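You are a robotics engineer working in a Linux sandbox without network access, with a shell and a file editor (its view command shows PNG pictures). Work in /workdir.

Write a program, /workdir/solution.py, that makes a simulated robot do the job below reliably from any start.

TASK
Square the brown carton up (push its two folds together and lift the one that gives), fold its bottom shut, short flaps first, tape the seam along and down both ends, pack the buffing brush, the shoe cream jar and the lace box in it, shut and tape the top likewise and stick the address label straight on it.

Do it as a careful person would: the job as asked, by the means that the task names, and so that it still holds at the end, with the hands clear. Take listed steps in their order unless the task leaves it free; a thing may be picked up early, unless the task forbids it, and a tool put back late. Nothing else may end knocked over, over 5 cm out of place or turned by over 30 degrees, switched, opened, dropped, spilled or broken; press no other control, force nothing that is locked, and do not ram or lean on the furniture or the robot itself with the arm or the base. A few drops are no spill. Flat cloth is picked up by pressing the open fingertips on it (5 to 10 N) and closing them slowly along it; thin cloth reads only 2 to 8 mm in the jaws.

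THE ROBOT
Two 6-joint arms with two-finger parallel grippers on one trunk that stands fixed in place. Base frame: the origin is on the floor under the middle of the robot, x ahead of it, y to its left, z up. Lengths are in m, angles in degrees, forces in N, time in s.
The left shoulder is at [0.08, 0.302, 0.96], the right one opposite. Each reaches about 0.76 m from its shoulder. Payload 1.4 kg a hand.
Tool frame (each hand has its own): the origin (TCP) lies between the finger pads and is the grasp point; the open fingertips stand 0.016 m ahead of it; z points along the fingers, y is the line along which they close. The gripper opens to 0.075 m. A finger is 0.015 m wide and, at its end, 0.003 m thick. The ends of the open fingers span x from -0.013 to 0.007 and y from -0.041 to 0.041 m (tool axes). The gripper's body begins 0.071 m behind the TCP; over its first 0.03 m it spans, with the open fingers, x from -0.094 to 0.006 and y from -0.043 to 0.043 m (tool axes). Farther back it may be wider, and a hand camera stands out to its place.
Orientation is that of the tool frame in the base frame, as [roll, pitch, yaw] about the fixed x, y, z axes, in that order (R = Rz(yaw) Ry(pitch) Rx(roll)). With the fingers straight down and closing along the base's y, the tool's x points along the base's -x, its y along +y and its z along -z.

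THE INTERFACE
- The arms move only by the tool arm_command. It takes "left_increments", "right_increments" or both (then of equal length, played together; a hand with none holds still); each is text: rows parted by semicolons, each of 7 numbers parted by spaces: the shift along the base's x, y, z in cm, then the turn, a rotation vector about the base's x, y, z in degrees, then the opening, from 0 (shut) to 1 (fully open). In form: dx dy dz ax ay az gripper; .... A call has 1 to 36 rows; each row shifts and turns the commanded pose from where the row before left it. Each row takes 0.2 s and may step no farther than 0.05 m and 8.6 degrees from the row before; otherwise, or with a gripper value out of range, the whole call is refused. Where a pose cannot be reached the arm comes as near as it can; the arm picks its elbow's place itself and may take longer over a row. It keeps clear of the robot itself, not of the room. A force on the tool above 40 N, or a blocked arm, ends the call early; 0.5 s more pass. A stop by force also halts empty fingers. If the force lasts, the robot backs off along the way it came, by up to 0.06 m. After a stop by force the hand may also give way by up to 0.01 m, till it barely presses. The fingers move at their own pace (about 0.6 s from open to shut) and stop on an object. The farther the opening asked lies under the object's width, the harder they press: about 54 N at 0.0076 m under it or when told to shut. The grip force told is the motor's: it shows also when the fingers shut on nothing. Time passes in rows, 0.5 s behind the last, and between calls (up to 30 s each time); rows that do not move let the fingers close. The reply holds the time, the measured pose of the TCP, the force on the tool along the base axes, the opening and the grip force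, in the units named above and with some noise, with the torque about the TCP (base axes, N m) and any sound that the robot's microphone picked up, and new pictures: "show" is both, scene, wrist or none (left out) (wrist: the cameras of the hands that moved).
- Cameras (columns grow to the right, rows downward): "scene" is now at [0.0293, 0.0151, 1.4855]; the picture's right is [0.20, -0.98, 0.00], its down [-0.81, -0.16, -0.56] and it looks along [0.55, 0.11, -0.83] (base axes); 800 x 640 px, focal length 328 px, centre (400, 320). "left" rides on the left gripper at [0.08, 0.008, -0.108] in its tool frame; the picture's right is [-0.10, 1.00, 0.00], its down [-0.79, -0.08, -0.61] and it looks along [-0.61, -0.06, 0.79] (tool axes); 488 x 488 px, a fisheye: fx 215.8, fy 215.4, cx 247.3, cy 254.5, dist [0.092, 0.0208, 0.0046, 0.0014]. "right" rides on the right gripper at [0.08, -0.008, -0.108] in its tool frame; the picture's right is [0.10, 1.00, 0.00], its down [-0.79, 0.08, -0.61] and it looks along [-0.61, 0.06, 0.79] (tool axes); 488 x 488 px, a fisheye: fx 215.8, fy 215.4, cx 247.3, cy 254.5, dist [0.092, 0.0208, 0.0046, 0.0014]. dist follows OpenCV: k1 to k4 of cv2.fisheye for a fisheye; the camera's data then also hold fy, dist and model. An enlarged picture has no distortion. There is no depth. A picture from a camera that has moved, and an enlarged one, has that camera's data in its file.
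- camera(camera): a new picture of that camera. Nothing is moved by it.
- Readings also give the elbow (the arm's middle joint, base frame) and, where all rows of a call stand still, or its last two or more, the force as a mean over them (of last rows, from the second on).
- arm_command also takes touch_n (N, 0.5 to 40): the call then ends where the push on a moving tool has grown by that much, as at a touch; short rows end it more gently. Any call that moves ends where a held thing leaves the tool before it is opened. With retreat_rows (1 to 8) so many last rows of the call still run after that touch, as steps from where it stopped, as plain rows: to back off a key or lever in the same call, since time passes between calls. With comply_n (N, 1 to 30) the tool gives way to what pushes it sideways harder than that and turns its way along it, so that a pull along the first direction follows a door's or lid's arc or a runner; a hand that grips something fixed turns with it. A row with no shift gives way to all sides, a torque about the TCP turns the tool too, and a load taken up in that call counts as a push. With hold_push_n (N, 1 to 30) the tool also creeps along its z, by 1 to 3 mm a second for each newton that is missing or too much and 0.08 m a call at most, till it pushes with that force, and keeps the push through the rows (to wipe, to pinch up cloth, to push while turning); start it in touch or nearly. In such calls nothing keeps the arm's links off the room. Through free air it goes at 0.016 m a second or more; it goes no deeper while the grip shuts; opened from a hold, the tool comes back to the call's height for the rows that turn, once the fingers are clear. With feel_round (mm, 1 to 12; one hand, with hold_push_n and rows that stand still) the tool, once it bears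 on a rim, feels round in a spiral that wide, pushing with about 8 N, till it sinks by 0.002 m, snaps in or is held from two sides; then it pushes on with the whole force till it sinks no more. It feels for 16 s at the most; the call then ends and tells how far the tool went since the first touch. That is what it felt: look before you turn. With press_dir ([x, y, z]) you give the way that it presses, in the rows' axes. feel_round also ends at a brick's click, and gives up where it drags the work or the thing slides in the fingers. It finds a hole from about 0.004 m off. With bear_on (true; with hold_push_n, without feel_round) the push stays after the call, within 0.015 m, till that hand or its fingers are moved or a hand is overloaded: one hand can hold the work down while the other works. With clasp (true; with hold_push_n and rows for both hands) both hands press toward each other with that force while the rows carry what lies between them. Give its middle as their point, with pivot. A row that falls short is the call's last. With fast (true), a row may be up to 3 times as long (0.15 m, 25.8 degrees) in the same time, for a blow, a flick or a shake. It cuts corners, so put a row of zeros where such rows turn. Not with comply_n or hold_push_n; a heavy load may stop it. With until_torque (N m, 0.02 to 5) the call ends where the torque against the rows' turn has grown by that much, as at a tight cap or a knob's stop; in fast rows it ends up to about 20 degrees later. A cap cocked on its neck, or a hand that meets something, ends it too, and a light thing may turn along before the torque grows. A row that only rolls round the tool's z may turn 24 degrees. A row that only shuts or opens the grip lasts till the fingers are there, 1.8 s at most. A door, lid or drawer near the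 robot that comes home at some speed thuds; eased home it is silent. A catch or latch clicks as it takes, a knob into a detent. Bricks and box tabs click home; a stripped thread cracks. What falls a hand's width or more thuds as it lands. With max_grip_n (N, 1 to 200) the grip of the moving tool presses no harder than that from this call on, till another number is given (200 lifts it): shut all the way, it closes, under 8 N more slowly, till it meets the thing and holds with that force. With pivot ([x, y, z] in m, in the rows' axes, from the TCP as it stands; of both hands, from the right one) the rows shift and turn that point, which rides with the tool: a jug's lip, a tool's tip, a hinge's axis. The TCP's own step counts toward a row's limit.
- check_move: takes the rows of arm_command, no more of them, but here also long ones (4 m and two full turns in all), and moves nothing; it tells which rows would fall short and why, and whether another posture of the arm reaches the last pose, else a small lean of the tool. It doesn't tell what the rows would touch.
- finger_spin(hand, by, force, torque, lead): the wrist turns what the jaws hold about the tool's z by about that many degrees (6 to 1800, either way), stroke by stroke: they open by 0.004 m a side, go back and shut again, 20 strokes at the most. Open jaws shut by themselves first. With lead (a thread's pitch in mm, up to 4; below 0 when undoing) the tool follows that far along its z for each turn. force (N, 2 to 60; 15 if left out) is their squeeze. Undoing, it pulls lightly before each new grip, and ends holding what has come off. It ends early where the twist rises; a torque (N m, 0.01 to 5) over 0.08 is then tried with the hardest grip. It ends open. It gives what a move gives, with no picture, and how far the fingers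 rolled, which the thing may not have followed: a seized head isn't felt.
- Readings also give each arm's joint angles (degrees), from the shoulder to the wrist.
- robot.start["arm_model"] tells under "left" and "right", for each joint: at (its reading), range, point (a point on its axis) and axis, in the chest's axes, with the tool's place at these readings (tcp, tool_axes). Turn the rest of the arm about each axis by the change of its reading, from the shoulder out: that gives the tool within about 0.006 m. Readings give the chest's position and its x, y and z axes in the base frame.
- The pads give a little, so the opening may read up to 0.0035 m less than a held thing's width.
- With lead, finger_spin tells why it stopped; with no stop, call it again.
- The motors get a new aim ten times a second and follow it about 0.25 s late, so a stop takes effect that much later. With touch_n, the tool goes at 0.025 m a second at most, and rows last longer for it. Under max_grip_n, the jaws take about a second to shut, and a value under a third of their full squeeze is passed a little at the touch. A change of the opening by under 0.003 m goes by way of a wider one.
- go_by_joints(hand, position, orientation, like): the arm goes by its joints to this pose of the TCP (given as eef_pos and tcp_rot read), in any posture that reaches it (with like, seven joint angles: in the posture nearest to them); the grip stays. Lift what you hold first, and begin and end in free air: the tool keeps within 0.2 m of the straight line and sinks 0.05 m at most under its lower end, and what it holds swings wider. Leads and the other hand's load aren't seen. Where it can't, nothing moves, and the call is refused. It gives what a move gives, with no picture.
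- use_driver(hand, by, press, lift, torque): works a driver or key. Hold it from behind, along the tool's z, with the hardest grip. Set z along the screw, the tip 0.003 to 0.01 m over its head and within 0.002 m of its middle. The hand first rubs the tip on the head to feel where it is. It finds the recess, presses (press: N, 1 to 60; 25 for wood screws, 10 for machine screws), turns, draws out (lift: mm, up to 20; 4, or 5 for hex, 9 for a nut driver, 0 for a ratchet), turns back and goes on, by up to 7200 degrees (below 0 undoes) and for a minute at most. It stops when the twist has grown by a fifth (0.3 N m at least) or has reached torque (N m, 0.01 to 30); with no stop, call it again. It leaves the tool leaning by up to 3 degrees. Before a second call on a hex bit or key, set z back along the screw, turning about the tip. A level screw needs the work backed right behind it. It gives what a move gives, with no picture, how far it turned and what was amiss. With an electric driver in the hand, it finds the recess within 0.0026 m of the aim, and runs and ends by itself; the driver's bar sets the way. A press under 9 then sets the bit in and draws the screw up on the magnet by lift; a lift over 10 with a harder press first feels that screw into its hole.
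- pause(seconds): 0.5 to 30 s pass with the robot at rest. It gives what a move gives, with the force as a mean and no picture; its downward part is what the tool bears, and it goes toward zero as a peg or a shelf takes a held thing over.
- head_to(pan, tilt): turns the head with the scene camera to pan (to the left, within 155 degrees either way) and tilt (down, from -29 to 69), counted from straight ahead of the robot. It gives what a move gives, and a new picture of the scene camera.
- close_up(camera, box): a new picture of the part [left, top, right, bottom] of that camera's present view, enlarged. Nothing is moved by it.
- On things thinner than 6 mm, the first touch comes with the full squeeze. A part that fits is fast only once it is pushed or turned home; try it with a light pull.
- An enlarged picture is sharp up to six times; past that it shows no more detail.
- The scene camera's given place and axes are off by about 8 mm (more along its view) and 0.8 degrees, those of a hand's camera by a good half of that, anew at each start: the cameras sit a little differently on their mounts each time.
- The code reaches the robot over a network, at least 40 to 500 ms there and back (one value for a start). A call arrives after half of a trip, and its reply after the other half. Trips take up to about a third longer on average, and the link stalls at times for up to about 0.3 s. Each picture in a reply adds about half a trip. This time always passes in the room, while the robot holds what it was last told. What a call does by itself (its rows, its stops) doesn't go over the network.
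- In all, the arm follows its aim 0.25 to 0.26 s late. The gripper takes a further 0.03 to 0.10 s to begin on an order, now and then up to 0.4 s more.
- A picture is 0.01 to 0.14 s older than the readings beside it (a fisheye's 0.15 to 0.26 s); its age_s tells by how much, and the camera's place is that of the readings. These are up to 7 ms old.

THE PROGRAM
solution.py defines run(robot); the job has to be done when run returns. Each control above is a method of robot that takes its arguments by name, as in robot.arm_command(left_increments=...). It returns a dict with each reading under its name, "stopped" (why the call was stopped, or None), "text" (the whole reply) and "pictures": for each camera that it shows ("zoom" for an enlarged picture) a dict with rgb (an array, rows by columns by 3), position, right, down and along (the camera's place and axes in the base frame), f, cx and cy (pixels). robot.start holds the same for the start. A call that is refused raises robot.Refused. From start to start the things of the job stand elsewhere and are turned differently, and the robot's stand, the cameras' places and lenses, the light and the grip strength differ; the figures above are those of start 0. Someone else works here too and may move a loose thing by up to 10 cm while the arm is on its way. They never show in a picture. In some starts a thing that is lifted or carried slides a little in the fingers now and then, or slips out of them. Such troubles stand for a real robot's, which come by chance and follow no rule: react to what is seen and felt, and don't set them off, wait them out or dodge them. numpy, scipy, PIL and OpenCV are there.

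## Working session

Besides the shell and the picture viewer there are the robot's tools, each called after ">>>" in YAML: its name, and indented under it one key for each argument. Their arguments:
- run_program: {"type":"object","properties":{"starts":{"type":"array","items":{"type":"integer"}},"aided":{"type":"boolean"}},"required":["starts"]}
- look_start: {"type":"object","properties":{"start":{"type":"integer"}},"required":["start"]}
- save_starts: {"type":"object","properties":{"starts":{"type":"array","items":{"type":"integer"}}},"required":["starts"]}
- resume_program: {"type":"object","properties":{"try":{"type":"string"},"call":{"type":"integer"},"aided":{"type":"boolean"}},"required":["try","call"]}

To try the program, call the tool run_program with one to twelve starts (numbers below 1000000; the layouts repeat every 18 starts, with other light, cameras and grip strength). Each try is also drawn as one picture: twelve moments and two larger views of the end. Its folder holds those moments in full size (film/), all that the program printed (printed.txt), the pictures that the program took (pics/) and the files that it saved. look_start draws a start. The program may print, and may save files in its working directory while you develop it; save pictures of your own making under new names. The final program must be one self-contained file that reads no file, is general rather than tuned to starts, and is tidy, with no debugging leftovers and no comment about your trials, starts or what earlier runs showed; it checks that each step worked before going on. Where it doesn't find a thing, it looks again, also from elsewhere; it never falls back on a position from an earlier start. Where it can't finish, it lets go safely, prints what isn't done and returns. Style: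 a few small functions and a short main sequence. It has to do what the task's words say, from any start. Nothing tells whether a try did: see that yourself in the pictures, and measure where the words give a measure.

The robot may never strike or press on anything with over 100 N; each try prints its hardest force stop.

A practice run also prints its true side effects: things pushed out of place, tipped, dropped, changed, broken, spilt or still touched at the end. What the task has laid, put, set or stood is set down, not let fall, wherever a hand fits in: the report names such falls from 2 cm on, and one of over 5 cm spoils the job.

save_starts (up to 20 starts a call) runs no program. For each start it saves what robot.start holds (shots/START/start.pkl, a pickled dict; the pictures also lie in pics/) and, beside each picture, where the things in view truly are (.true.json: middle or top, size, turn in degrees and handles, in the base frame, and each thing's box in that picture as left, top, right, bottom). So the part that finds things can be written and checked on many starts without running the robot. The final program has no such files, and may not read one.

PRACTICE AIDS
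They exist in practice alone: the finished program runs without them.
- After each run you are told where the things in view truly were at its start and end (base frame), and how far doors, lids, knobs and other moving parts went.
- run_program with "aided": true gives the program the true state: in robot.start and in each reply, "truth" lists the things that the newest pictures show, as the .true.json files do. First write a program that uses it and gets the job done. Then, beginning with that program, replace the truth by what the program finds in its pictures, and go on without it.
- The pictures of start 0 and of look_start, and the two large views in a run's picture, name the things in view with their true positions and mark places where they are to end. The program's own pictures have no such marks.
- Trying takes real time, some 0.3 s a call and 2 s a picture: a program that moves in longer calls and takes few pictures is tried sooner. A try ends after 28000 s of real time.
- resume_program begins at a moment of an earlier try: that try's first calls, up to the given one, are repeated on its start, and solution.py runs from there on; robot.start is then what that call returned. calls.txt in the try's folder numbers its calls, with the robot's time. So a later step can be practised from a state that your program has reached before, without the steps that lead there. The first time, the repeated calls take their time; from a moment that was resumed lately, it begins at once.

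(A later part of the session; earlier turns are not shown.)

```bash
cd /workdir && cat src/60_tape.py; cat dev/off.py dev/hook.py dev/x_force.py dev/res.sh dev/sum.sh dev/build.sh
```

```text
# ---------------------------------------------------------------- taping

ROLLER, ROLLER_RADIUS = vec(0.1415, -0.0505, 0.032), 0.012
WALL, TOP = HALF_LENGTH + ROLLER_RADIUS, 0.004 + ROLLER_RADIUS      # where the roller's axis runs
ROLL = disc(0.054, 0.008, 0.056, 0.037, 0.0095)
ROLL_FACE = ROLL[1::2]
TAPE_ON_GUN = [ROLL[ROLL[:, 0] > 0.02], ROLL_FACE, disc(0.0125, 0.008, 0.056, *ROLLER[:2]),
               np.array([(x, y, z) for x, y in ((0.072, 0.0495), (0.1335, -0.0595), ROLLER[:2])
                         for z in (0.008, 0.056)])]
GUN_LIFTED = to(vec(0.42, -0.4, 0.91), rot(Z, -140) @ TAPING.R, at=TCP)


class Taper:
    """Steers the roller of the held gun along the seam, from the carton's right end to its left.

    The roller's place is told by how far along the seam and how far up it is, and the gun's slope.
    """

    def __init__(self, job):
        self.job, self.bot, self.arm = job, job.bot, job.bot.right
        self.hold = TAPING.R            # the tool's axes in the gun's
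        self.steer, self.ray, self.place, self.rips = FREE, None, (-0.2, 0.03, 88), 0

    def pose(self, along, up, slope, push=FREE):
        lid, nose = self.job.carton, -vec(0, cos(slope), sin(slope))
        return to(lid.at(0, along, up), lid.axes @ frame(-X, nose) @ self.hold, push=push)

    def fly(self, *way, speed=0.04):
        """Takes the roller through the air."""
        self.steer, self.place = FREE, way[-1]
        self.bot.go(right=[self.pose(*place) for place in way], speed=speed)
        self.bot.settle('right')

    def correct(self, shift):
        """Takes the roller to be so far from where it was thought to be."""
        self.arm.use(self.arm.at + self.arm.true_R.T @ shift)

    def see_gun(self):
        """Corrects the roller's place by a picture. Tells whether the gun lies fit for use."""
        roller, axes = self.arm.now(), self.arm.true_R @ self.hold.T
        sight = self.job.sight(roller - 0.06 * axes[:, 0], 0.13)
        self.ray = unit(roller - sight.view.position)
        across = frame(self.ray, Z)[:, :2]
        orange = (sight.masks['tape'] + sight.masks['carton']) / 2 - 0.45
        evidence = orange - 0.5 * sight.masks['table']

        def placed(parts, x):
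            return [self.arm.true_p + across @ x[:2] + (part - TAPING.p) @ (axes @ rot(Y, x[2])).T
                    for part in parts]

        def score(x):
            return (sight.covered(evidence, placed(TAPE_ON_GUN, x))[0]
                    - 2 * sight.covered(orange, placed([ROLL_FACE], x))[0]
                    - np.sum((x / (0.0007, 0.0007, 0.7)) ** 2))

        x = max((climb(score, (0, 0, tilt), (0.005, 0.005, 2)) for tilt in range(-8, 33, 8)),
                key=score)
        if (abs(x) > (0.02, 0.02, 8)).any() or sight.share('carton', placed(TAPE_ON_GUN, x)) < 0.5:
            print('Trouble: the tape gun does not lie right in the fingers.')
            return False
        self.correct(placed([ROLLER], x)[0] - roller)
        self.hold = rot(Y, -x[2]) @ self.hold
        return True

    def roll(self, place, normal, press=0, tries=1):
        """Goes to a place on the seam and presses against the face with that outward normal."""
        axes, self.place = self.job.carton.axes, place
        outwards, sideways, onwards = axes @ normal, axes[:, 0], axes @ np.cross(normal, X)
        for _ in range(tries):
            self.bot.go(right=self.pose(*place, self.steer - outwards * press), speed=0.04)
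            self.rips += self.bot.heard('rip')
            lag = self.arm.lag() - outwards * (outwards @ self.arm.lag())
            if normal is Y:     # here a push along the face would ease the roller off it
                self.arm.correct(joints=3)
            else:
                wanted = self.steer + 0.5 * self.arm.stiffness() @ lag
                self.steer = (onwards * np.clip(wanted @ onwards, -0.5, 1.5)
                              + sideways * np.clip(wanted @ sideways, -1.5, 1.5))
            if norm(lag) < 0.005:
                break
        check_hold(self.job, 'right')
        require(norm(self.arm.lag()) < 0.03, 'the roller has left its way')
        if normal is not Z and press > 3 and outwards @ self.arm.lag() > 0.004:
            self.correct(self.arm.lag() * (1, 1, 0))        # the carton has slid away

    def touch(self, place, normal, way=None):
        """Sets the roller lightly on a face, and corrects its place, along the way, by that."""
        outwards = self.job.carton.axes @ normal
        way = outwards if way is None else way / (way @ outwards)
        self.roll(place, normal)
        self.roll(place, normal, 1.8)
        self.correct(way * np.clip(outwards @ self.arm.lag(), -0.01, 0.01))
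        self.roll(place, normal, 1.8)
        self.roll(place, normal, 3.2, tries=2)

    def run(self, end, normal, press):
        """Rolls on to a place in short steps."""
        start, end = vec(*self.place), vec(*end)
        for t in np.linspace(0, 1, int(norm((end - start)[:2]) / 0.011) + 2):
            self.roll(mix(start, end, t), normal, press, tries=2)

    def stick(self, end, normal, press):
        """Rolls over a stretch, harder each time, till tape is heard to come. Gives that press."""
        start, rips = self.place, self.rips
        for press in press + np.arange(4) * 0.8:
            self.run(end, normal, press)
            if self.rips > rips:
                return press
            self.roll(start, normal, 1)
        raise Failed('the tape does not stick')


def lay_tape(job, taper):
    """Rolls the tape up the right end, along the seam and down the left end."""
    bot, lid = job.bot, job.carton
    holding_R, spot = lid.axes @ aim(-133, 26), lid.at(0.055, 0.02, 0.012)
    taper.fly((-0.145, -0.058, 88))
    taper.touch((-WALL, -0.058, 88), -Y, taper.ray)
    taper.run((-WALL, -0.009, 88), -Y, taper.stick((-WALL, -0.029, 88), -Y, 5))
    taper.fly((-WALL - 0.002, 0.004, 88), (-0.122, 0.022, 88), (-0.099, 0.023, 88))
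    taper.touch((-0.099, TOP, 88), Z)
    taper.run((-0.04, TOP, 88), Z, 6)
    bot.go(to(push=FREE), speed=0.05)
    bot.go([to(bot.left.p + lid.axes @ vec(0, 0.03, 0.02)),
            to(spot + Z * 0.02 - holding_R[:, 2] * 0.06, holding_R, 0, at=TIP)], spin=60)
    taper.run((-0.01, TOP, 82), Z, 6)
    taper.run((0.075, TOP, 40), Z, 6)
    bot.go([to(spot + Z * 0.012), to(spot), to(push=-Z * 10)], speed=0.06)
    taper.touch((0.075, TOP, 36), Z)
    taper.run((0.102, TOP, 36), Z, 5.5)
    taper.fly((0.106, TOP, 36), (0.12, 0.02, 36), (0.133, 0.004, 36), (0.132, -0.008, 36))
    bot.go(to(push=lid.axes[:, 1] * 2 - Z * 10))
    taper.touch((WALL, -0.008, 36), Y)
    taper.stick((WALL, -0.06, 36), Y, taper.stick((WALL, -0.035, 36), Y, 4.2))
    taper.fly((WALL, -0.055, 36))


def cut_tape(job, taper):
    """Takes the left hand away and draws the gun off the carton, which cuts the tape."""
    bot, left = job.bot, job.bot.left
    along, up, slope = taper.place
    taper.fly(taper.place)
    bot.go([to(push=FREE, at=TIP), to(left.now() + Z * 0.03 - left.R[:, 2] * 0.08),
            to(vec(0.42, 0.25, 0.97), aim(-40, 60))], spin=60)
    if along > 0.11:
        taper.fly((WALL + 0.002, up, 60), (0.14, -0.04, 60), (0.16, -0.02, 60), (0.17, 0, 60),
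                  (0.17, 0.06, 62))
    else:
        taper.fly((along - 0.005, 0.08, max(slope, 60)))
    bot.go(right=taper.pose(min(along, 0), 0.08, 80))


@contextmanager
def gun_in_hand(job):
    """Holds the gun's roller before the carton's right end, and lays the gun down afterwards."""
    bot, taper = job.bot, Taper(job)
    pick(job, GUN, [TAPING])
    bot.right.load = 4, bot.right.load[1]
    upright = to(job.carton.at(-0.05, -0.23, 0.19), taper.pose(*taper.place)['R'])
    bot.go(right=[GUN_LIFTED, upright], spin=40)
    bot.right.use(TAPING.R.T @ (ROLLER - TAPING.p))
    try:
        taper.fly(taper.place, speed=0.2)
        job.see_carton()
        taper.fly((-0.175, -0.03, 88), speed=0.1)
        yield taper
    finally:
        bot.go(right=taper.pose(-0.2, 0.08, 88))
        bot.travel(right=GUN_LIFTED)
        put(job, 'right', job.gun_stand)


def tape(job):
    """Tapes the seam that the left hand holds shut, and down both ends."""
    bot = job.bot
    job.see_carton()
    for _ in range(3):
        with gun_in_hand(job) as taper:
            if taper.see_gun():
                try:
                    lay_tape(job, taper)
                finally:
                    cut_tape(job, taper)
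                break
    require(taper.rips, 'the tape gun does not stay put in the fingers')
    bot.travel(READY, READY)
    sight = job.see_carton()[0]
    seam = [job.carton.placed(block(0.02, 0.05, 0.004, 0.004, 0, y)) for y in (-0.08, 0, 0.08)]
    require(all(sight.share('tape', [part]) > 0.4 for part in seam), 'the seam is not taped')


def seal(job):
    if not job.places[GUN].near(job.gun_stand, 0.04, 15):
        park_gun(job)
    shut_long_flaps(job)
    tape(job)


# ---------------------------------------------------------------- the label

LABEL_ASIDE = -0.036        # of the seam


def take_label(job):
    """Pinches the end of the label that stands out of the feeder, and peels it off."""
    bot, label = job.bot, job.find(LABEL)

    def way(slant):
        R = label.axes @ aim(*slant, -90)
        return [to(label.at(x, 0, 0.075 + z), R, grip, at=TIP) for x, z, grip in (
            (-0.094, 0.05, 0.4), (-0.074, 0, 0.4), (-0.044, 0, 0.4), (-0.042, 0.012, 0),
            (-0.029, 0.06, 0), (-0.014, 0.1, 0), (-0.084, 0.13, 0))]

    slant = max(product((0, -10, 10, -20), (38, 42, 46, 50)),
                key=lambda slant: min(job.ease('left', way(slant), but=LABEL), 6))
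    over, before, at_end, shut, *off = way(slant)
    bot.travel(over)
    bot.go(before)
    bot.settle('left', tries=2)
    bot.go(at_end, speed=0.05)
    bot.settle('left')
    bot.go(shut, speed=0.02)
    bot.pause(0.6)
    bot.go(off, speed=0.05)
    return slant


def stick_label(job):
    """Lays the label lengthwise on the near half of the top and presses it on."""
    bot, lid = job.bot, job.carton
    turn, dip = take_label(job)

    def laying(along, up, grip=0):
        return to(lid.at(LABEL_ASIDE, along, up), lid.axes @ aim(turn - 90, dip, -90), grip, at=TIP)

    def pressing(along, up, press=0):
        return to(lid.at(LABEL_ASIDE, along, 0.004 + up), lid.axes @ aim(35, 50), 0, -Z * press,
                  at=TIP)

    def press(along, stay=False):
        way = [pressing(along, 0.025), pressing(along, 0)]
        bot.go(right=[*way, pressing(along, 0, 6)], speed=0.06)
        if not stay:
            bot.go(right=way[::-1], speed=0.06)

    bot.go([to(vec(0.4, 0.12, 0.98), laying(0, 0)['R']), laying(0.044, 0.12)],
           pressing(-0.12, 0.08))
    bot.settle(tries=2)
    bot.go(laying(0.044, 0.016), speed=0.05)
    bot.settle('left')
    press(-0.04)
    press(-0.005, stay=True)
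    bot.go([laying(0.044, 0.016, 0.15), laying(0.074, 0.017, 0.15), laying(0.094, 0.08, 0.15)],
           speed=0.04)
    bot.go(to(vec(0.4, 0.2, 0.98)), [pressing(-0.005, 0), pressing(-0.005, 0.025)])
    press(0.04)
    bot.go(right=pressing(-0.12, 0.08))
    bot.travel(READY, READY)


def label_turn(job):
    """By how much the label on the carton is turned against it, or None if there is none."""
    sight = job.see_carton()[0]

    def shape(x):
        return [job.carton.placed(block(0.076, 0.114, 0.004, 0.004) @ rot(Z, x[2]).T + (*x[:2], 0))]

    if sight.share('white', [job.carton.placed(block(0.14, 0.2, 0.004, 0.004))]) < 0.1:
        return None
    return sight.fit('white', shape, [(LABEL_ASIDE, 0, 0)], (0.006, 0.006, 4))[2]


def label(job):
    if label_turn(job) is None:
        stick_label(job)
    turn = label_turn(job)
    require(turn is not None, 'the label is not on the carton')
    require(abs(turn) < 10, 'the label is not straight')
import os,glob,pickle,json,sys,time; os.chdir('/workdir')
for f in sorted(glob.glob('src/*.py')): exec(compile(open(f).read(),f,'exec'))
np.set_printoptions(precision=4,suppress=True,linewidth=200)
def save(im,f='v/a.png'): cv2.imwrite(f,np.ascontiguousarray(im[...,::-1]))
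def sheet(ims,cols,w=None,f='v/a.png'):
    if w: ims=[cv2.resize(i,(w,int(i.shape[0]*w/i.shape[1])),interpolation=cv2.INTER_AREA) for i in ims]
    h=max(i.shape[0] for i in ims); w=max(i.shape[1] for i in ims); ims=[np.pad(i,((0,h-i.shape[0]),(0,w-i.shape[1]),(0,0))) for i in ims]; ims+=[ims[0]*0]*(-len(ims)%cols)
    save(np.vstack([np.hstack(ims[i:i+cols]) for i in range(0,len(ims),cols)]),f)
def survey_of(d):
    S=pickle.load(open(d+'/survey.pkl','rb')); return [View(*v) for v in S['views']],S['truth']
def true_flat(T):
    w=T['back wall']; a=-vec(*w['axis'][:2],0); l=np.cross(Z,a); return vec(*w['pivot'][:2],TABLE)+l*0.185,bearing(a)
RUNS=sorted(glob.glob('runs/070_*'),key=lambda s:int(s.split('start')[1]))
LAY=pickle.load(open('dev/layouts.pkl','rb'))
def layout(d): return LAY[int(d.split('start')[1])%18]
def start_truth(d):
    T=dict(survey_of(d)[1]); T.update({k:t for k,t in layout(d).items() if isinstance(t,dict)})
    n=int(d.split('start')[1])%18
    T.setdefault('red tape gun',dict(centre=[0.548,-0.384,0.769],yaw=12) if n==6 else dict(centre=[0.439,-0.327,0.769],yaw=10)); return T
def pic(f):
    j=json.load(open(f[:-4]+'.json')); j=j.get('camera',j) if isinstance(j.get('camera'),dict) else j
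    j['rgb']=cv2.imread(f)[...,::-1].copy(); return j
def fake_job(n):
    L=LAY[n]; job=Job.__new__(Job); job.held={}; job.homes={}; job.carton=None; job.turns=0; job.fold_height=0.01; job.folds=[0]*4
    def P(k,turn=0,period=180):
        t=L[k]; return Place(*t['centre'][:2],wrap(t['yaw']+turn,period))
    job.places={JAR:P('shoe cream jar',0,10),BRUSH:P('buffing brush'),LACES:P('lace box'),FLAT:Place(*L['flat'][0],L['flat'][1])}
    job.places[GUN]=P('red tape gun',0,360) if 'red tape gun' in L else Place(0.548,-0.384,12)
    if 'label feeder' in L: f=P('label feeder',90); job.places[LABEL]=Place(*f.at(-0.026)[:2],f.yaw)
    else:
        d=[d for d in RUNS if int(d.split('start')[1])==n]; t=d and survey_of(d[0])[1].get('address label'); job.places[LABEL]=Place(*t['centre'][:2],wrap(t['yaw']+90,180)) if t else Place(0.63,0.27,0)
    job.front,_,job.right_edge,job.left_edge=L['table']
    if n==12: job.front,job.right_edge,job.left_edge=0.19,-0.6,0.6
    if job.left_edge<0.5: job.left_edge=0.55
    plan(job); return job
def num(f): return int(f.split('/')[-1].split('_')[0])
def pics(run,kind): return sorted(glob.glob('runs/%s/pics/*_%s.png'%(run,kind)),key=num)
def state(run): return pickle.load(open(sorted(glob.glob('runs/%s/state*.pkl'%run))[-1],'rb'))
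def scene_sight(run,f):
    st=state(run); return Sight(View(pic(f)).mounted(st['mounts']['scene']),st['job']['blue'])
def draw(S,parts,col=(0,255,0),im=None):
    im=S.view.rgb.copy() if im is None else im
    for p in parts: cv2.polylines(im,[cv2.convexHull(np.int32(S.view.project(p)))],True,col,1)
    return im
def job_at(run,i):
    def rich(x): return Place(*x[1:]) if isinstance(x,tuple) and len(x)==5 and isinstance(x[0],str) else {k:rich(v) for k,v in x.items()} if isinstance(x,dict) else x
    st=rich(pickle.load(open('runs/%s/state%02d.pkl'%(run,i),'rb'))); job=Job.__new__(Job); vars(job).update(st['job']); job.held={}
    job.places={t:st['places'][t.name] for t in(FLAT,GUN,JAR,BRUSH,LACES,LABEL) if t.name in st['places']}; job.homes={}; job.st=st; return job
Thing.__repr__=lambda t:t.name
from types import SimpleNamespace as NS
def _with_bot(f):
    def g(*a):
        job=f(*a); job.bot=NS(arms={h:NS(error=job.st['arms'][h]['error'] if hasattr(job,'st') else np.zeros(9)) for h in SIDE}); return job
    return g
job_at=_with_bot(job_at); _fake=fake_job; fake_job=_with_bot(fake_job)
import re
def calls_of(run): return open('runs/%s/calls.txt'%run).read().split('\n')
def zoom_at(run,call): return pics(run,'zoom')[sum(1 for c in calls_of(run)[:call] if 'close_up' in c)-1]
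def wrist_sight(run,call):
    C=calls_of(run); st=state(run); L=open('runs/%s/log.txt'%run).read()
    fs=[f for f in sorted(glob.glob('runs/%s/pics/*.png'%run),key=num)[3:] if 'zoom' not in f]
    f=fs[sum(1 for c in C[:call] if c.endswith(('camera','head_to')))-1]; hand=f[:-4].split('_')[-1]; s=SIDE[hand]
    v=View(pic(f)); e=st['arms'][hand]['error']
    Rm=np.column_stack([unit(vec(-0.10*s,1,0)),unit(vec(-0.79,-0.08*s,-0.61)),unit(vec(-0.61,-0.06*s,0.79))]); R=v.axes@np.linalg.inv(Rm); R=frame(R[:,2],R[:,0]); p=v.position-R@vec(0.08,0.008*s,-0.108)
    q=joints_for(hand,p,R); p2,R2=tool_pose(hand,q+e[:6]); return Sight(v.carried((p,R),(p2+e[6:],R2)).mounted(st['mounts'][hand]))
THINGS={t.name:t for t in (FLAT,GUN,JAR,BRUSH,LACES,LABEL)}

# ---- practice only
import pickle,time,traceback,base64,zlib,copy
np.set_printoptions(precision=4,suppress=True,linewidth=200)
TRUTH={}; FRESH={}; NOW=dict(t=0,calls=0); _log=open('log.txt','w'); T0=time.time(); RESUME=None; STOP=None
def log(*a): print('[%d t%.0f]'%(NOW['calls'],NOW['t']),*a,file=_log,flush=True)
class Spy:
    def __init__(s,robot): s._r=robot; s.start=robot.start; s.Refused=robot.Refused; s.note(robot.start)
    def note(s,r):
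        if r.get('truth'):
            FRESH.clear()
            for t in r['truth']: FRESH[t['name'].replace('brown carton ','')]=t
            TRUTH.update(FRESH)
    def __getattr__(s,name):
        def call(**kw):
            r=getattr(s._r,name)(**kw); NOW['calls']+=1; NOW['t']=r.get('t',NOW['t']); s.note(r)
            extra=[l for l in r['text'].split('\n') if not l.startswith(('t:','left_','right_','chest','head pan','left joints','right joints','stops so far','heard: rip'))]
            if extra and name in('arm_command','pause'): log('  >>',str(extra)[:260])
            return r
        return call
def mm(v): return ' '.join('%.0f'%(x*1e3) for x in v)
def pl(p): return 'None' if p is None else '(%.0f %.0f %.0f)'%(p[0]*1e3,p[1]*1e3,p[2])
def rep(bot,tag=''): log(tag,' | '.join('%s %s lag %s'%(h[0],mm(a.now()),mm(a.lag())) for h,a in bot.arms.items()))
def true_of(thing):
    t=FRESH.get({'tape gun':'red tape gun'}.get(thing.name,thing.name))
    return '' if not t else 'true %s z%.0f tilt %s'%(pl((*t['centre'][:2],t['yaw'])),t['centre'][2]*1e3,t['tilt'])
def true_carton():
    c=FRESH.get('brown carton'); s=''
    if c:
        yaw=wrap(c['yaw']+90,180); p=vec(*c['centre']); up=c['tilt'] in range(80,100)
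        if up: p=p+rot(Z,yaw)@X*0.0765*(1 if p[2]>0.83 else -1)
        s='true %s z%.0f tilt %s '%(pl((*p[:2],yaw)),p[2]*1e3,c['tilt'])
    return s+' '.join('%s:%.0f'%(''.join(w[0] for w in k.replace('back','K').replace(' flap','').split()),t['now']) for k,t in sorted(FRESH.items()) if 'now' in t and (abs(t['now'])>2 or k=='back wall'))
def after(owner,name,f):
    old=owner[name] if isinstance(owner,dict) else getattr(owner,name)
    def new(*a,**k):
        r=old(*a,**k); f(r,*a,**k); return r
    owner.__setitem__(name,new) if isinstance(owner,dict) else setattr(owner,name,new)
G=globals()
def _located(r,s,thing,around=None):
    log('  locate',thing.name,'wrist' if s.view.fisheye else '',pl(r),r and '%.2f %.2f'%tuple(s.share(c,[r.placed(p) for p in thing.parts]) for c in(thing.colour,'table')),true_of(thing))
after(Sight,'locate',_located)
after(Job,'see_carton',lambda r,j,*a,**k: log('  carton',pl(j.carton),r[1].round(),'%.2f %.3f'%tuple(r[0].share(c,j.carton_parts((*j.carton[:3],*r[1]))) for c in('carton','table')),'spill %.2f'%r[0].spill('carton',j.carton_parts((*j.carton[:3],*r[1]))),true_carton()))
after(Taper,'roll',lambda r,t,q,n,press=0,**k: log('    roll %.0f %.0f e%.0f N%.1f at'%(q[0]*1e3,q[1]*1e3,q[2],press),mm(t.job.carton.own(t.arm.now())),'steer',(t.steer@t.job.carton.axes).round(1),'rips',t.rips,'RIP'*t.bot.heard('rip')))
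def _gun(r,t,*a,**k):
    lid=t.job.carton
    g=None if a else FRESH.get('red tape gun'); s=''
    if g:
        c=TRUTH['brown carton']; yaw=wrap(c['yaw']+90,180); p=vec(*c['centre']); p=p+rot(Z,yaw)@X*0.0765*(1 if p[2]>0.83 else -1); tl=Place(p[0],p[1],yaw,lid.z)
        Gm=t.arm.true_R@t.hold.T; hd=vec(*g['handles'][0])-g['centre']; w=np.cross(unit(Gm@vec(-0.097,-0.018,0)),unit(hd)); s='true '+mm(tl.own(g['centre']+from_rotvec(np.degrees(w))@Gm@(ROLLER-Z*0.029)))+' tilt %s'%(np.degrees(w)@Gm).round(1)
    log('  gun' if not a else '  touched',mm(TAPING.R@t.arm.at+TAPING.p-ROLLER),'pitch %.1f'%turn_between(t.hold,TAPING.R)[1],'now',mm(lid.own(t.arm.now())),s)
after(Taper,'see_gun',_gun); after(Taper,'touch',_gun)
after(G,'pick',lambda r,j,thing,*a: log('  picked',thing.name,'gap',j.bot.arms[r.hand].gap))
after(G,'put',lambda r,j,h,p: log('  put',pl(p)))
after(G,'take_label',lambda r,j: log('  label dip',r,j.bot.left.gap))
import sys
def _caller():
    f=sys._getframe(2)
    while f.f_code.co_name in('go','move','together','travel','settle','new','send','_sent'): f=f.f_back
    return '%s:%d'%(f.f_code.co_name,f.f_lineno)
def _off(a):
    d=norm(a.told[0]-a.reading[0]); return ' off %.0f/%.0f'%(d*1e3,norm(turn_between(a.told[1],a.reading[1]))) if d>0.07 else ''
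def peek(b,tag):
    if TRUTH: b.robot.camera(camera='scene'); log('  peek',tag,true_carton(),' '.join(true_of(t) for t in (BRUSH,JAR,LACES,LABEL) if tag=='pack'))
def _together(r,b,pose,*steps,**k):
    if len(steps)==10: peek(b,'turned')
after(Bot,'together',_together)
after(G,'crack',lambda r,b,a: peek(b,'crack'))
after(G,'lower',lambda r,j,t: peek(j.bot,'pack'))
def _sent(r,b,rows,**k): log('      .',_caller(),' | '.join('%s %s lag %s g%.0f%s'%(h[0],mm(b.arms[h].now()),mm(b.arms[h].lag()),b.arms[h].gap*1e3,_off(b.arms[h])) for h in rows))
after(Bot,'send',_sent)
_cmd=Arm.command
def _command(a):
    r=_cmd(a); q=joints_for(a.hand,*r[:2]); over=q is not None and min(*(q-LIMITS[:,0]),*(LIMITS[:,1]-q))<0.31
    if over and not getattr(a,'over',0): log('  !! limit',a.hand,q.round(),mm(a.p))
    a.over=over; return r
Arm.command=_command
def dump(job,i):
    b=job.bot; keep=b.robot,b.reply,b.overview; b.robot=None; b.reply={k:v for k,v in b.reply.items() if k!='pictures'}
    ov=b.overview and ({**b.overview.picture,'rgb':None},b.overview.size)
    st=dict(i=i,calls=NOW['calls'],job={k:v for k,v in vars(job).items() if k not in('bot','places','held','homes')},places={t.name:p for t,p in job.places.items()},homes={t.name:p for t,p in job.homes.items()},arms={h:vars(a) for h,a in b.arms.items()},mounts=b.mounts,ov=ov,reply=b.reply)
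    def plain(x): return ('P',*x) if isinstance(x,Place) else {k:plain(v) for k,v in x.items()} if isinstance(x,dict) else x
    pickle.dump(plain(st),open('state%02d.pkl'%i,'wb')); b.robot,b.reply,b.overview=keep
def restore(robot,blob):
    def rich(x): return Place(*x[1:]) if isinstance(x,tuple) and len(x)==5 and isinstance(x[0],str) else {k:rich(v) for k,v in x.items()} if isinstance(x,dict) else x
    st=min((rich(pickle.loads(zlib.decompress(base64.b64decode(b)))) for b in blob),key=lambda st:abs(st['reply']['t']-robot.start['t'])+norm(vec(*st['reply']['left_eef_pos'])-robot.start['left_eef_pos'])*100); NOW['calls']=st['calls']; job=Job(robot); b=job.bot; vars(job).update(st['job'])
    job.places.update({t:st['places'][t.name] for t in(FLAT,GUN,JAR,BRUSH,LACES,LABEL) if t.name in st['places']})
    job.homes={t:st['homes'][t.name] for t in(GUN,JAR,BRUSH,LACES) if t.name in st.get('homes',{})}
    for h,a in b.arms.items(): vars(a).update(st['arms'][h])
    b.mounts=st['mounts']; b.overview=View({**st['ov'][0],'rgb':np.zeros((*st['ov'][1][::-1],3),np.uint8)}); return job,st['i']
_Finit=Failed.__init__
def _failed(e,*a):
    _Finit(e,*a); log('FAILED',str(a)[:150],[(f.name,f.lineno) for f in traceback.extract_stack()[-7:-1] if f.name not in('require','new','take','send')])
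Failed.__init__=_failed
_letgo=let_go
def let_go(job):
    rep(job.bot); job.bot.robot.camera(camera='scene'); log(true_carton()); _letgo(job)
def run(robot):
    robot=Spy(robot); job,first=restore(robot,RESUME) if RESUME else (Job(robot),0)
    for i,(name,*step) in list(enumerate(STEPS))[first:STOP]:
        if i: dump(job,i)
        log('==',i,name,'real %.0f'%(time.time()-T0))
        try: ok=carry_out(job,*step)
        except Exception: log('CRASH',traceback.format_exc()[-700:]); ok=False
        if not ok: print('GAVE UP',i,name); log('GAVE UP'); return
    if job.carton: job.sight(job.carton.at(),0.2)
    log('DONE',true_carton(),true_of(LABEL),'real %.0f'%(time.time()-T0)); print('DONE')

MODE={}
_sg=Taper.see_gun; _lt=lay_tape
def _mode(job): return MODE.setdefault('m',int(abs(job.bot.robot.start['left_eef_pos'][0])*1e4)%3)
def _see_gun(t):
    r=_sg(t)
    if _mode(t.job)==1 and not MODE.get('done'): MODE['done']=1; log('FORCED regrip'); return False
    return r
Taper.see_gun=_see_gun
def lay_tape(job,taper):
    if _mode(job)==2 and not MODE.get('done') and job.turns==1+2*(int(abs(job.bot.robot.start['left_eef_pos'][1])*1e4)%2): MODE['done']=1; raise Failed('FORCED retry')
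    _lt(job,taper)
#!/bin/bash
# res.sh "RUN:STEP RUN:STEP" [STOP] [extra]: build a solution that resumes before that step; prints the calls
cd /workdir; python3 - "$@" <<'P'
import sys,pickle,zlib,base64
B=[]
for a in sys.argv[1].split():
    r,i=a.split(':'); b=open('runs/%s/state%02d.pkl'%(r,int(i)),'rb').read(); print(r,'call',pickle.loads(b)['calls']); B.append(base64.b64encode(zlib.compress(b)))
open('/tmp/res.py','w').write('RESUME=%r\nSTOP=%s\n'%(B,sys.argv[2] if len(sys.argv)>2 else None))
P
dev/build.sh dev/hook.py /tmp/res.py $3
#!/bin/bash
# sum.sh RUNPREFIX: failures and last step of each start
cd /workdir; for d in runs/$1_*; do echo "--- $d: $(grep '==' $d/log.txt | tail -1)"; awk '/==/{s=$4} /FAILED|CRASH|DONE|GAVE/{print "s" s, $0}' $d/log.txt | cut -c1-${2:-230} | head -${3:-8}; done
#!/bin/bash
# build.sh [extra files]: src/*.py plus extras
cd /workdir; cat src/*.py "$@" > solution.py; python3 -m py_compile solution.py && python3 -m pyflakes solution.py 2>/dev/null | grep -v redefinition; true
```

```bash
cd /workdir && grep -v '^\[[0-9]* t[0-9]*\]     roll\|^\[[0-9]* t[0-9]*\]       \.' runs/094_start28/log.txt | awk '/== 11/{p=1} p' | cut -c1-220 | head -70; cat /tmp/b2.py
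```

```text
[227 t415] == 11 fold the long flaps of the bottom real 762
[228 t415]   carton (353 -10 7) [ 0. -3. 85. 85.] 0.94 0.021 spill 0.02 true (363 -10 7) z866 tilt 90 Kw:93 lb:89 lw:87 rb:94 rw:87
[239 t432]   carton (452 -113 45) [20.  1. 85. 85.] 0.72 0.009 spill 0.03 true (458 -109 42) z866 tilt 90 Kw:92 fb:17 lb:89 lw:88 rb:91 rw:88
[239 t432] == 12 tape the bottom real 795
[240 t432]   carton (451 -113 45) [21.  2. 85. 85.] 0.72 0.009 spill 0.03 true (458 -109 42) z866 tilt 90 Kw:92 fb:17 lb:89 lw:88 rb:91 rw:88
[251 t450]   carton (451 -118 48) [90. 18. 85. 85.] 0.80 0.011 spill 0.02 true (458 -113 46) z866 tilt 90 Kb:18 Kw:93 fb:90 lb:90 lw:87 rb:91 rw:87
[257 t461]   carton (451 -117 46) [90. 90. 90. 90.] 0.72 0.010 spill 0.02 true (456 -114 46) z866 tilt 90 Kb:90 Kw:93 fb:90 lb:90 lw:88 rb:91 rw:88
[262 t469]   locate tape gun wrist (489 -486 -106) 0.96 0.00 true (501 -486 -105) z769 tilt 0
[267 t475]   picked tape gun gap 0.0218
[271 t481]   carton (451 -118 46) [90. 90. 90. 90.] 0.72 0.009 spill 0.02 true (456 -115 46) z866 tilt 90 Kb:90 Kw:92 fb:90 ft:2 lb:90 lw:88 rb:91 rw:88
[274 t484]   gun -1 2 0 pitch 0.6 now -1 -177 -31 true -1 -180 -28 tilt [ 0.  -0.2  1. ]
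[274 t484] FAILED ('FORCED retry',) [('<module>', 74), ('run', 2086), ('carry_out', 1972), ('seal', 1801), ('tape', 1786), ('lay_tape', 2101)]
[287 t508]   put (495 -480 -105)
[287 t508]  l 424 251 970 lag -4 -1 0 | r 490 -431 857 lag 0 1 5
[288 t508] true (456 -117 45) z866 tilt 90 Kb:53 fb:53 lb:89 lw:87 rb:91 rw:87
[295 t518]   carton (449 -120 46) [54. 55. 90. 90.] 0.93 0.017 spill 0.02 true (456 -117 45) z866 tilt 90 Kb:53 fb:53 lb:89 lw:87 rb:91 rw:87
[304 t538]   carton (449 -120 45) [90. 90. 90. 90.] 0.72 0.015 spill 0.01 true (457 -117 45) z866 tilt 90 Kb:90 Kw:92 fb:90 lb:90 lw:88 rb:91 rw:88
[309 t546]   locate tape gun wrist (488 -478 -105) 0.97 0.00 true (501 -478 -105) z769 tilt 0
[314 t552]   picked tape gun gap 0.0218
[318 t558]   carton (449 -120 45) [90. 90. 90. 90.] 0.72 0.015 spill 0.01 true (457 -117 45) z866 tilt 90 Kb:90 Kw:92 fb:90 lb:90 lw:88 rb:91
[321 t561]   gun -2 2 -3 pitch 0.9 now 2 -175 -32 true -1 -178 -29 tilt [-0.   0.2  1. ]
[326 t567]   touched -6 -1 -2 pitch 0.9 now 1 -128 -56 
[340 t580]   touched -6 -1 -2 pitch 0.9 now 1 -100 16 
[368 t611]   touched -6 -1 -2 pitch 0.9 now 2 79 16 
[379 t621]   touched -1 2 -2 pitch 0.9 now 1 127 -10 
[400 t647]   >> ['heard: snap']
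[410 t663]   put (495 -480 -105)
[412 t667]   carton (470 -139 52) [90. 90. 90. 90.] 0.96 0.013 spill 0.01 true (477 -138 51) z866 tilt 90 Kb:90 fb:90 lb:90 lw:88 rb:91 rw:88
[412 t667] == 13 turn it straight real 1281
[413 t667]   carton (470 -139 52) [90. 90. 90. 90.] 0.97 0.011 spill 0.03 true (477 -138 51) z866 tilt 90 Kb:90 fb:90 lb:90 lw:88 rb:91 rw:88
[413 t667]   !! limit right [-14.  47.  52.  88.  49. -78.] 481 -311 927
[413 t667] FAILED ('the right arm cannot reach so far',) [('together', 344), ('go', 330), ('_command', 2057), ('command', 276), ('solve', 267)]
[413 t667]  l 305 338 953 lag -7 -305 -22 | r 296 -327 961 lag 231 20 -42
[414 t667] true (477 -138 51) z866 tilt 90 Kb:90 fb:90 lb:90 lw:88 rb:91 rw:88
[421 t676]   carton (470 -139 52) [90. 90. 90. 90.] 0.97 0.012 spill 0.03 true (477 -138 51) z866 tilt 90 Kb:90 fb:90 lb:90 lw:88 rb:91 rw:88
[421 t676]   !! limit right [-14.  46.  53.  88.  48. -77.] 481 -311 928
[421 t676] FAILED ('the right arm cannot reach so far',) [('together', 344), ('go', 330), ('_command', 2057), ('command', 276), ('solve', 267)]
[421 t676]  l 306 337 958 lag -9 -303 -27 | r 299 -326 961 lag 228 20 -42
[422 t676] true (477 -138 51) z866 tilt 90 Kb:90 fb:90 lb:90 lw:88 rb:91 rw:88
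[429 t683]   carton (470 -139 52) [90. 90. 90. 90.] 0.96 0.014 spill 0.03 true (477 -138 51) z866 tilt 90 Kb:90 fb:90 lb:90 lw:88 rb:91 rw:88
[429 t683] FAILED ('the right arm cannot reach so far',) [('together', 344), ('go', 330), ('_command', 2057), ('command', 276), ('solve', 267)]
[429 t683]  l 307 335 959 lag -11 -391 -36 | r 298 -327 960 lag 263 34 -37
[430 t683] true (477 -138 51) z866 tilt 90 Kb:90 fb:90 lb:90 lw:88 rb:91 rw:88
[437 t690]   carton (470 -139 52) [90. 90. 90. 90.] 0.97 0.011 spill 0.03 true (477 -138 51) z866 tilt 90 Kb:90 fb:90 lb:90 lw:88 rb:91 rw:88
[437 t690]   !! limit right [-14.  46.  53.  88.  48. -78.] 482 -311 927
[437 t690] FAILED ('the right arm cannot reach so far',) [('together', 344), ('go', 330), ('_command', 2057), ('command', 276), ('solve', 267)]
[437 t690]  l 306 335 960 lag -8 -302 -28 | r 298 -327 961 lag 229 21 -42
[438 t690] true (477 -138 51) z866 tilt 90 Kb:90 fb:90 lb:90 lw:88 rb:91 rw:88
[444 t696] GAVE UP
exec(open('/workdir/dev/off.py').read())
R={}
for d in sorted(glob.glob('runs/09[34]_*')):
    run=d[5:]
    for l in open(d+'/log.txt'):
        m=re.match(r'\[(\d+) t\d+\]   locate (.*?) (wrist)? \((\S+) (\S+) (\S+)\) (\S+) (\S+) true \((\S+) (\S+) (\S+)\)',l)
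        if not m: 
            if '  locate' in l and 'None' in l: print(run,l.strip())
            continue
        th=THINGS[m[2]]; pl=Place(float(m[4])/1e3,float(m[5])/1e3,float(m[6])); err=np.hypot(float(m[4])-float(m[9]),float(m[5])-float(m[10]))
        S=wrist_sight(run,int(m[1])) if m[3] else scene_sight(run,zoom_at(run,int(m[1])))
        parts=[pl.placed(p) for p in th.parts]
        R.setdefault((th.name,m[3],err>30),[]).append((round(S.spill(th.colour,parts),2),round(S.share(th.colour,parts),2),round(err),run,m[1]))
for k,v in sorted(R.items(),key=str): print(k,len(v),'spill',np.percentile([x[0] for x in v],(0,10,50,90,100)).round(2),'err',np.percentile([x[2] for x in v],(50,90,100)).round(),max(v),min(v))
```

```bash
cd /workdir && grep -v '^\[[0-9]* t[0-9]*\]     roll' runs/094_start29/log.txt | awk '/== 12/{p=1} p' | cut -c1-200 | head -64 | tail -44; echo; grep -v '^\[[0-9]* t[0-9]*\]     roll' runs/094_start21/log.txt | awk '/== 14/{p=1} p' | cut -c1-220 | head -32
```

```text
[251 t457]       . look_down:983 r 482 -436 824 lag 2 0 3 g48
[253 t458]   locate tape gun wrist (488 -488 -106) 0.98 0.00 true (491 -481 -105) z769 tilt 0
[254 t460]       . take:1011 r 481 -439 766 lag 2 0 1 g48
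[255 t460]       . take:1012 r 481 -438 765 lag 2 -1 2 g48
[256 t462]       . take:1014 r 482 -439 765 lag 1 0 2 g22
[258 t464]       . take:1020 r 480 -437 852 lag 3 -1 10 g22
[258 t464]   picked tape gun gap 0.0218
[259 t469]       . gun_in_hand:1765 r 594 -308 1099 lag -3 1 8 g22
[260 t470]       . fly:1636 r 603 -249 948 lag 0 -1 -2 g22
[261 t471]       . fly:1637 r 603 -250 948 lag -0 0 -1 g22
[262 t471]   carton (457 -114 47) [55. 56. 90. 90.] 0.73 0.007 spill 0.02 true (453 -107 47) z866 tilt 90 Kb:90 Kw:92 fb:90 lb:92 lw:88 rb:91 rw:88
[263 t473]       . fly:1636 r 582 -232 878 lag 4 -1 8 g22
[264 t474]       . fly:1637 r 584 -233 884 lag 2 0 2 g22
[265 t474]   gun -3 4 -1 pitch 0.4 now -1 -177 -29 true -1 -179 -31 tilt [ 0.  -0.1  0.2]
[265 t474] FORCED regrip
[266 t475]       . gun_in_hand:1773 r 605 -248 1003 lag -1 -2 -6 g22
[267 t479]       . gun_in_hand:1774 r 419 -399 911 lag 1 -1 -1 g22
[268 t482]       . put:1070 r 489 -430 791 lag 1 -0 -4 g22
[269 t482]       . put:1071 r 490 -430 787 lag -0 0 -0 g22
[270 t484]       . put:1074 r 487 -430 765 lag 3 -0 0 g22
[271 t484]       . release:1063 r 490 -431 765 lag 0 1 0 g48
[272 t485]       . release:1064 r 490 -431 765 lag 0 1 0 g48
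[273 t487]       . put:1077 r 489 -431 858 lag 1 1 4 g48
[273 t487]   put (495 -480 -105)
[274 t488]       . hover:995 r 489 -431 858 lag 0 1 4 g48
[275 t489]       . hover:996 r 492 -431 831 lag -2 1 -4 g48
[276 t490]       . look_down:983 r 489 -430 824 lag 1 0 3 g48
[278 t491]   locate tape gun wrist (491 -480 -106) 0.98 0.00 true (494 -472 -105) z769 tilt 0
[279 t492]       . take:1011 r 484 -430 763 lag 3 0 4 g48
[280 t493]       . take:1012 r 487 -430 767 lag -1 0 -0 g48
[281 t495]       . take:1014 r 487 -430 767 lag -1 0 -0 g22
[283 t497]       . take:1020 r 484 -428 850 lag 2 -2 12 g22
[283 t497]   picked tape gun gap 0.0218
[284 t502]       . gun_in_hand:1765 r 598 -307 1101 lag -6 1 5 g22
[285 t503]       . fly:1636 r 603 -246 944 lag 1 -3 3 g22
[286 t503]       . fly:1637 r 603 -247 943 lag 1 -2 3 g22
[287 t503]   carton (457 -114 47) [54. 56. 90. 90.] 0.73 0.008 spill 0.02 true (453 -107 47) z866 tilt 90 Kb:90 Kw:92 fb:90 lb:92 lw:88 rb:91 rw:88
[288 t506]       . fly:1636 r 582 -231 878 lag 3 -3 8 g22
[289 t506]       . fly:1637 r 584 -232 885 lag 1 -2 2 g22
[290 t506]   gun -1 -1 -24 pitch 6.7 now 25 -172 -31 true 23 -176 -33 tilt [ 0.1 -0.4 -0.3]
[291 t509]       . fly:1636 r 561 -213 854 lag 2 -0 4 g22
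[292 t510]       . fly:1637 r 562 -214 858 lag 1 1 1 g22
[293 t511]       . roll:1675 r 548 -198 859 lag 1 -2 -1 g22
[294 t512]       . roll:1675 r 550 -200 859 lag -1 0 -1 g22

[370 t628] == 14 lay it on its side real 1079
[371 t628]   carton (393 -41 -3) [90. 90. 90. 90.] 0.98 0.003 spill 0.00 true (397 -41 -2) z866 tilt 90 Kb:90 Kw:91 fb:90 lb:90 lw:89 rb:90 rw:89
[372 t635]       . tip_over:1413 l 383 126 892 lag 2 0 2 g68 | r 368 -206 892 lag -1 -1 2 g67
[373 t636]       . tip_over:1414 l 382 100 853 lag 1 1 1 g68 | r 371 -181 854 lag -2 -1 1 g67
[374 t636]       . tip_over:1415 l 384 101 853 lag -0 -0 1 g68 | r 365 -181 851 lag 3 -0 4 g67
[375 t639]       . tip_over:1416 l 386 80 852 lag -4 -4 2 g68 | r 371 -161 849 lag -1 4 6 g67
[376 t644]       . tip_over:1420 l 395 72 891 lag -14 -0 -27 g68 | r 372 -166 879 lag -2 5 -13 g67
[377 t644]   peek turned true (415 -48 -3) z866 tilt 90 Kb:90 Kw:91 fb:90 ft:3 lb:90 lw:89 rb:90 rw:89 
[378 t646]       . tip_over:1422 l 397 70 888 lag -16 2 -57 g69 | r 375 -164 875 lag -5 4 -43 g68
[379 t648]       . tip_over:1423 l 383 106 873 lag 0 1 1 g68 | r 366 -195 879 lag 2 -1 -4 g67
[380 t653]       . tip_over:1424 l 283 345 959 lag 2 2 0 g68 | r 308 -343 956 lag 5 -1 -1 g67
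[382 t653]   carton (411 -47 -3) [90. 90. 90. 90.] 0.97 0.004 spill 0.00 true (415 -47 -3) z866 tilt 90 Kb:90 Kw:91 fb:90 lb:90 lw:89 rb:90 rw:89
[382 t653] FAILED ('the carton has not turned',) [('_run_code', 88), ('<module>', 74), ('run', 2086), ('carry_out', 1972), ('tip_over', 1426)]
[382 t653]  l 283 345 959 lag 2 2 0 | r 308 -343 956 lag 5 -1 -1
[383 t653] true (415 -47 -3) z866 tilt 90 Kb:90 Kw:91 fb:90 lb:90 lw:89 rb:90 rw:89
[384 t655]       . back_off:1933 r 307 -328 972 lag 0 -0 0 g67
[385 t656]       . back_off:1934 r 306 -328 1000 lag 1 -1 0 g67
[386 t657]       . back_off:1933 l 281 329 975 lag 0 1 -0 g68
[387 t658]       . back_off:1934 l 279 329 1000 lag 3 2 0 g68
[388 t659]       . retire:1947 r 313 -330 973 lag -2 1 -2 g67
[389 t660]       . retire:1947 l 285 333 976 lag -1 -0 -1 g68
[390 t660]   carton (411 -47 -3) [90. 90. 90. 90.] 0.97 0.004 spill 0.00 true (415 -47 -3) z866 tilt 90 Kb:90 Kw:91 fb:90 lb:90 lw:89 rb:90 rw:89
[391 t666]       . tip_over:1413 l 403 123 888 lag 1 -3 7 g68 | r 383 -215 890 lag 2 2 4 g67
[392 t667]       . tip_over:1414 l 403 98 851 lag -1 -3 4 g68 | r 384 -189 854 lag 2 1 0 g67
[393 t668]       . tip_over:1415 l 402 95 851 lag 0 0 3 g68 | r 386 -187 852 lag 1 -1 2 g67
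[394 t670]       . tip_over:1416 l 405 74 850 lag -4 -4 5 g68 | r 386 -164 851 lag 2 1 3 g67
[395 t675]       . tip_over:1420 l 376 77 854 lag 6 -5 10 g68 | r 369 -162 858 lag -0 1 6 g67
[396 t675]   peek turned true (399 -43 -2) z906 tilt 172 Kb:90 Kw:91 fb:90 lb:90 lw:89 rb:90 rw:89 
[397 t677]       . tip_over:1422 l 375 78 818 lag 6 -6 13 g68 | r 369 -160 838 lag 0 -1 -6 g68
[398 t680]       . tip_over:1423 l 382 106 869 lag 1 1 6 g68 | r 367 -194 867 lag 0 -1 7 g67
[399 t684]       . tip_over:1424 l 285 349 956 lag 0 -2 4 g68 | r 317 -343 954 lag -5 -1 1 g67
[401 t684]   carton (389 -45 -3) [1.] 0.94 0.015 spill 0.00 true (396 -43 -3) z895 tilt 180 Kb:90 fb:90 lw:89 rw:89
```

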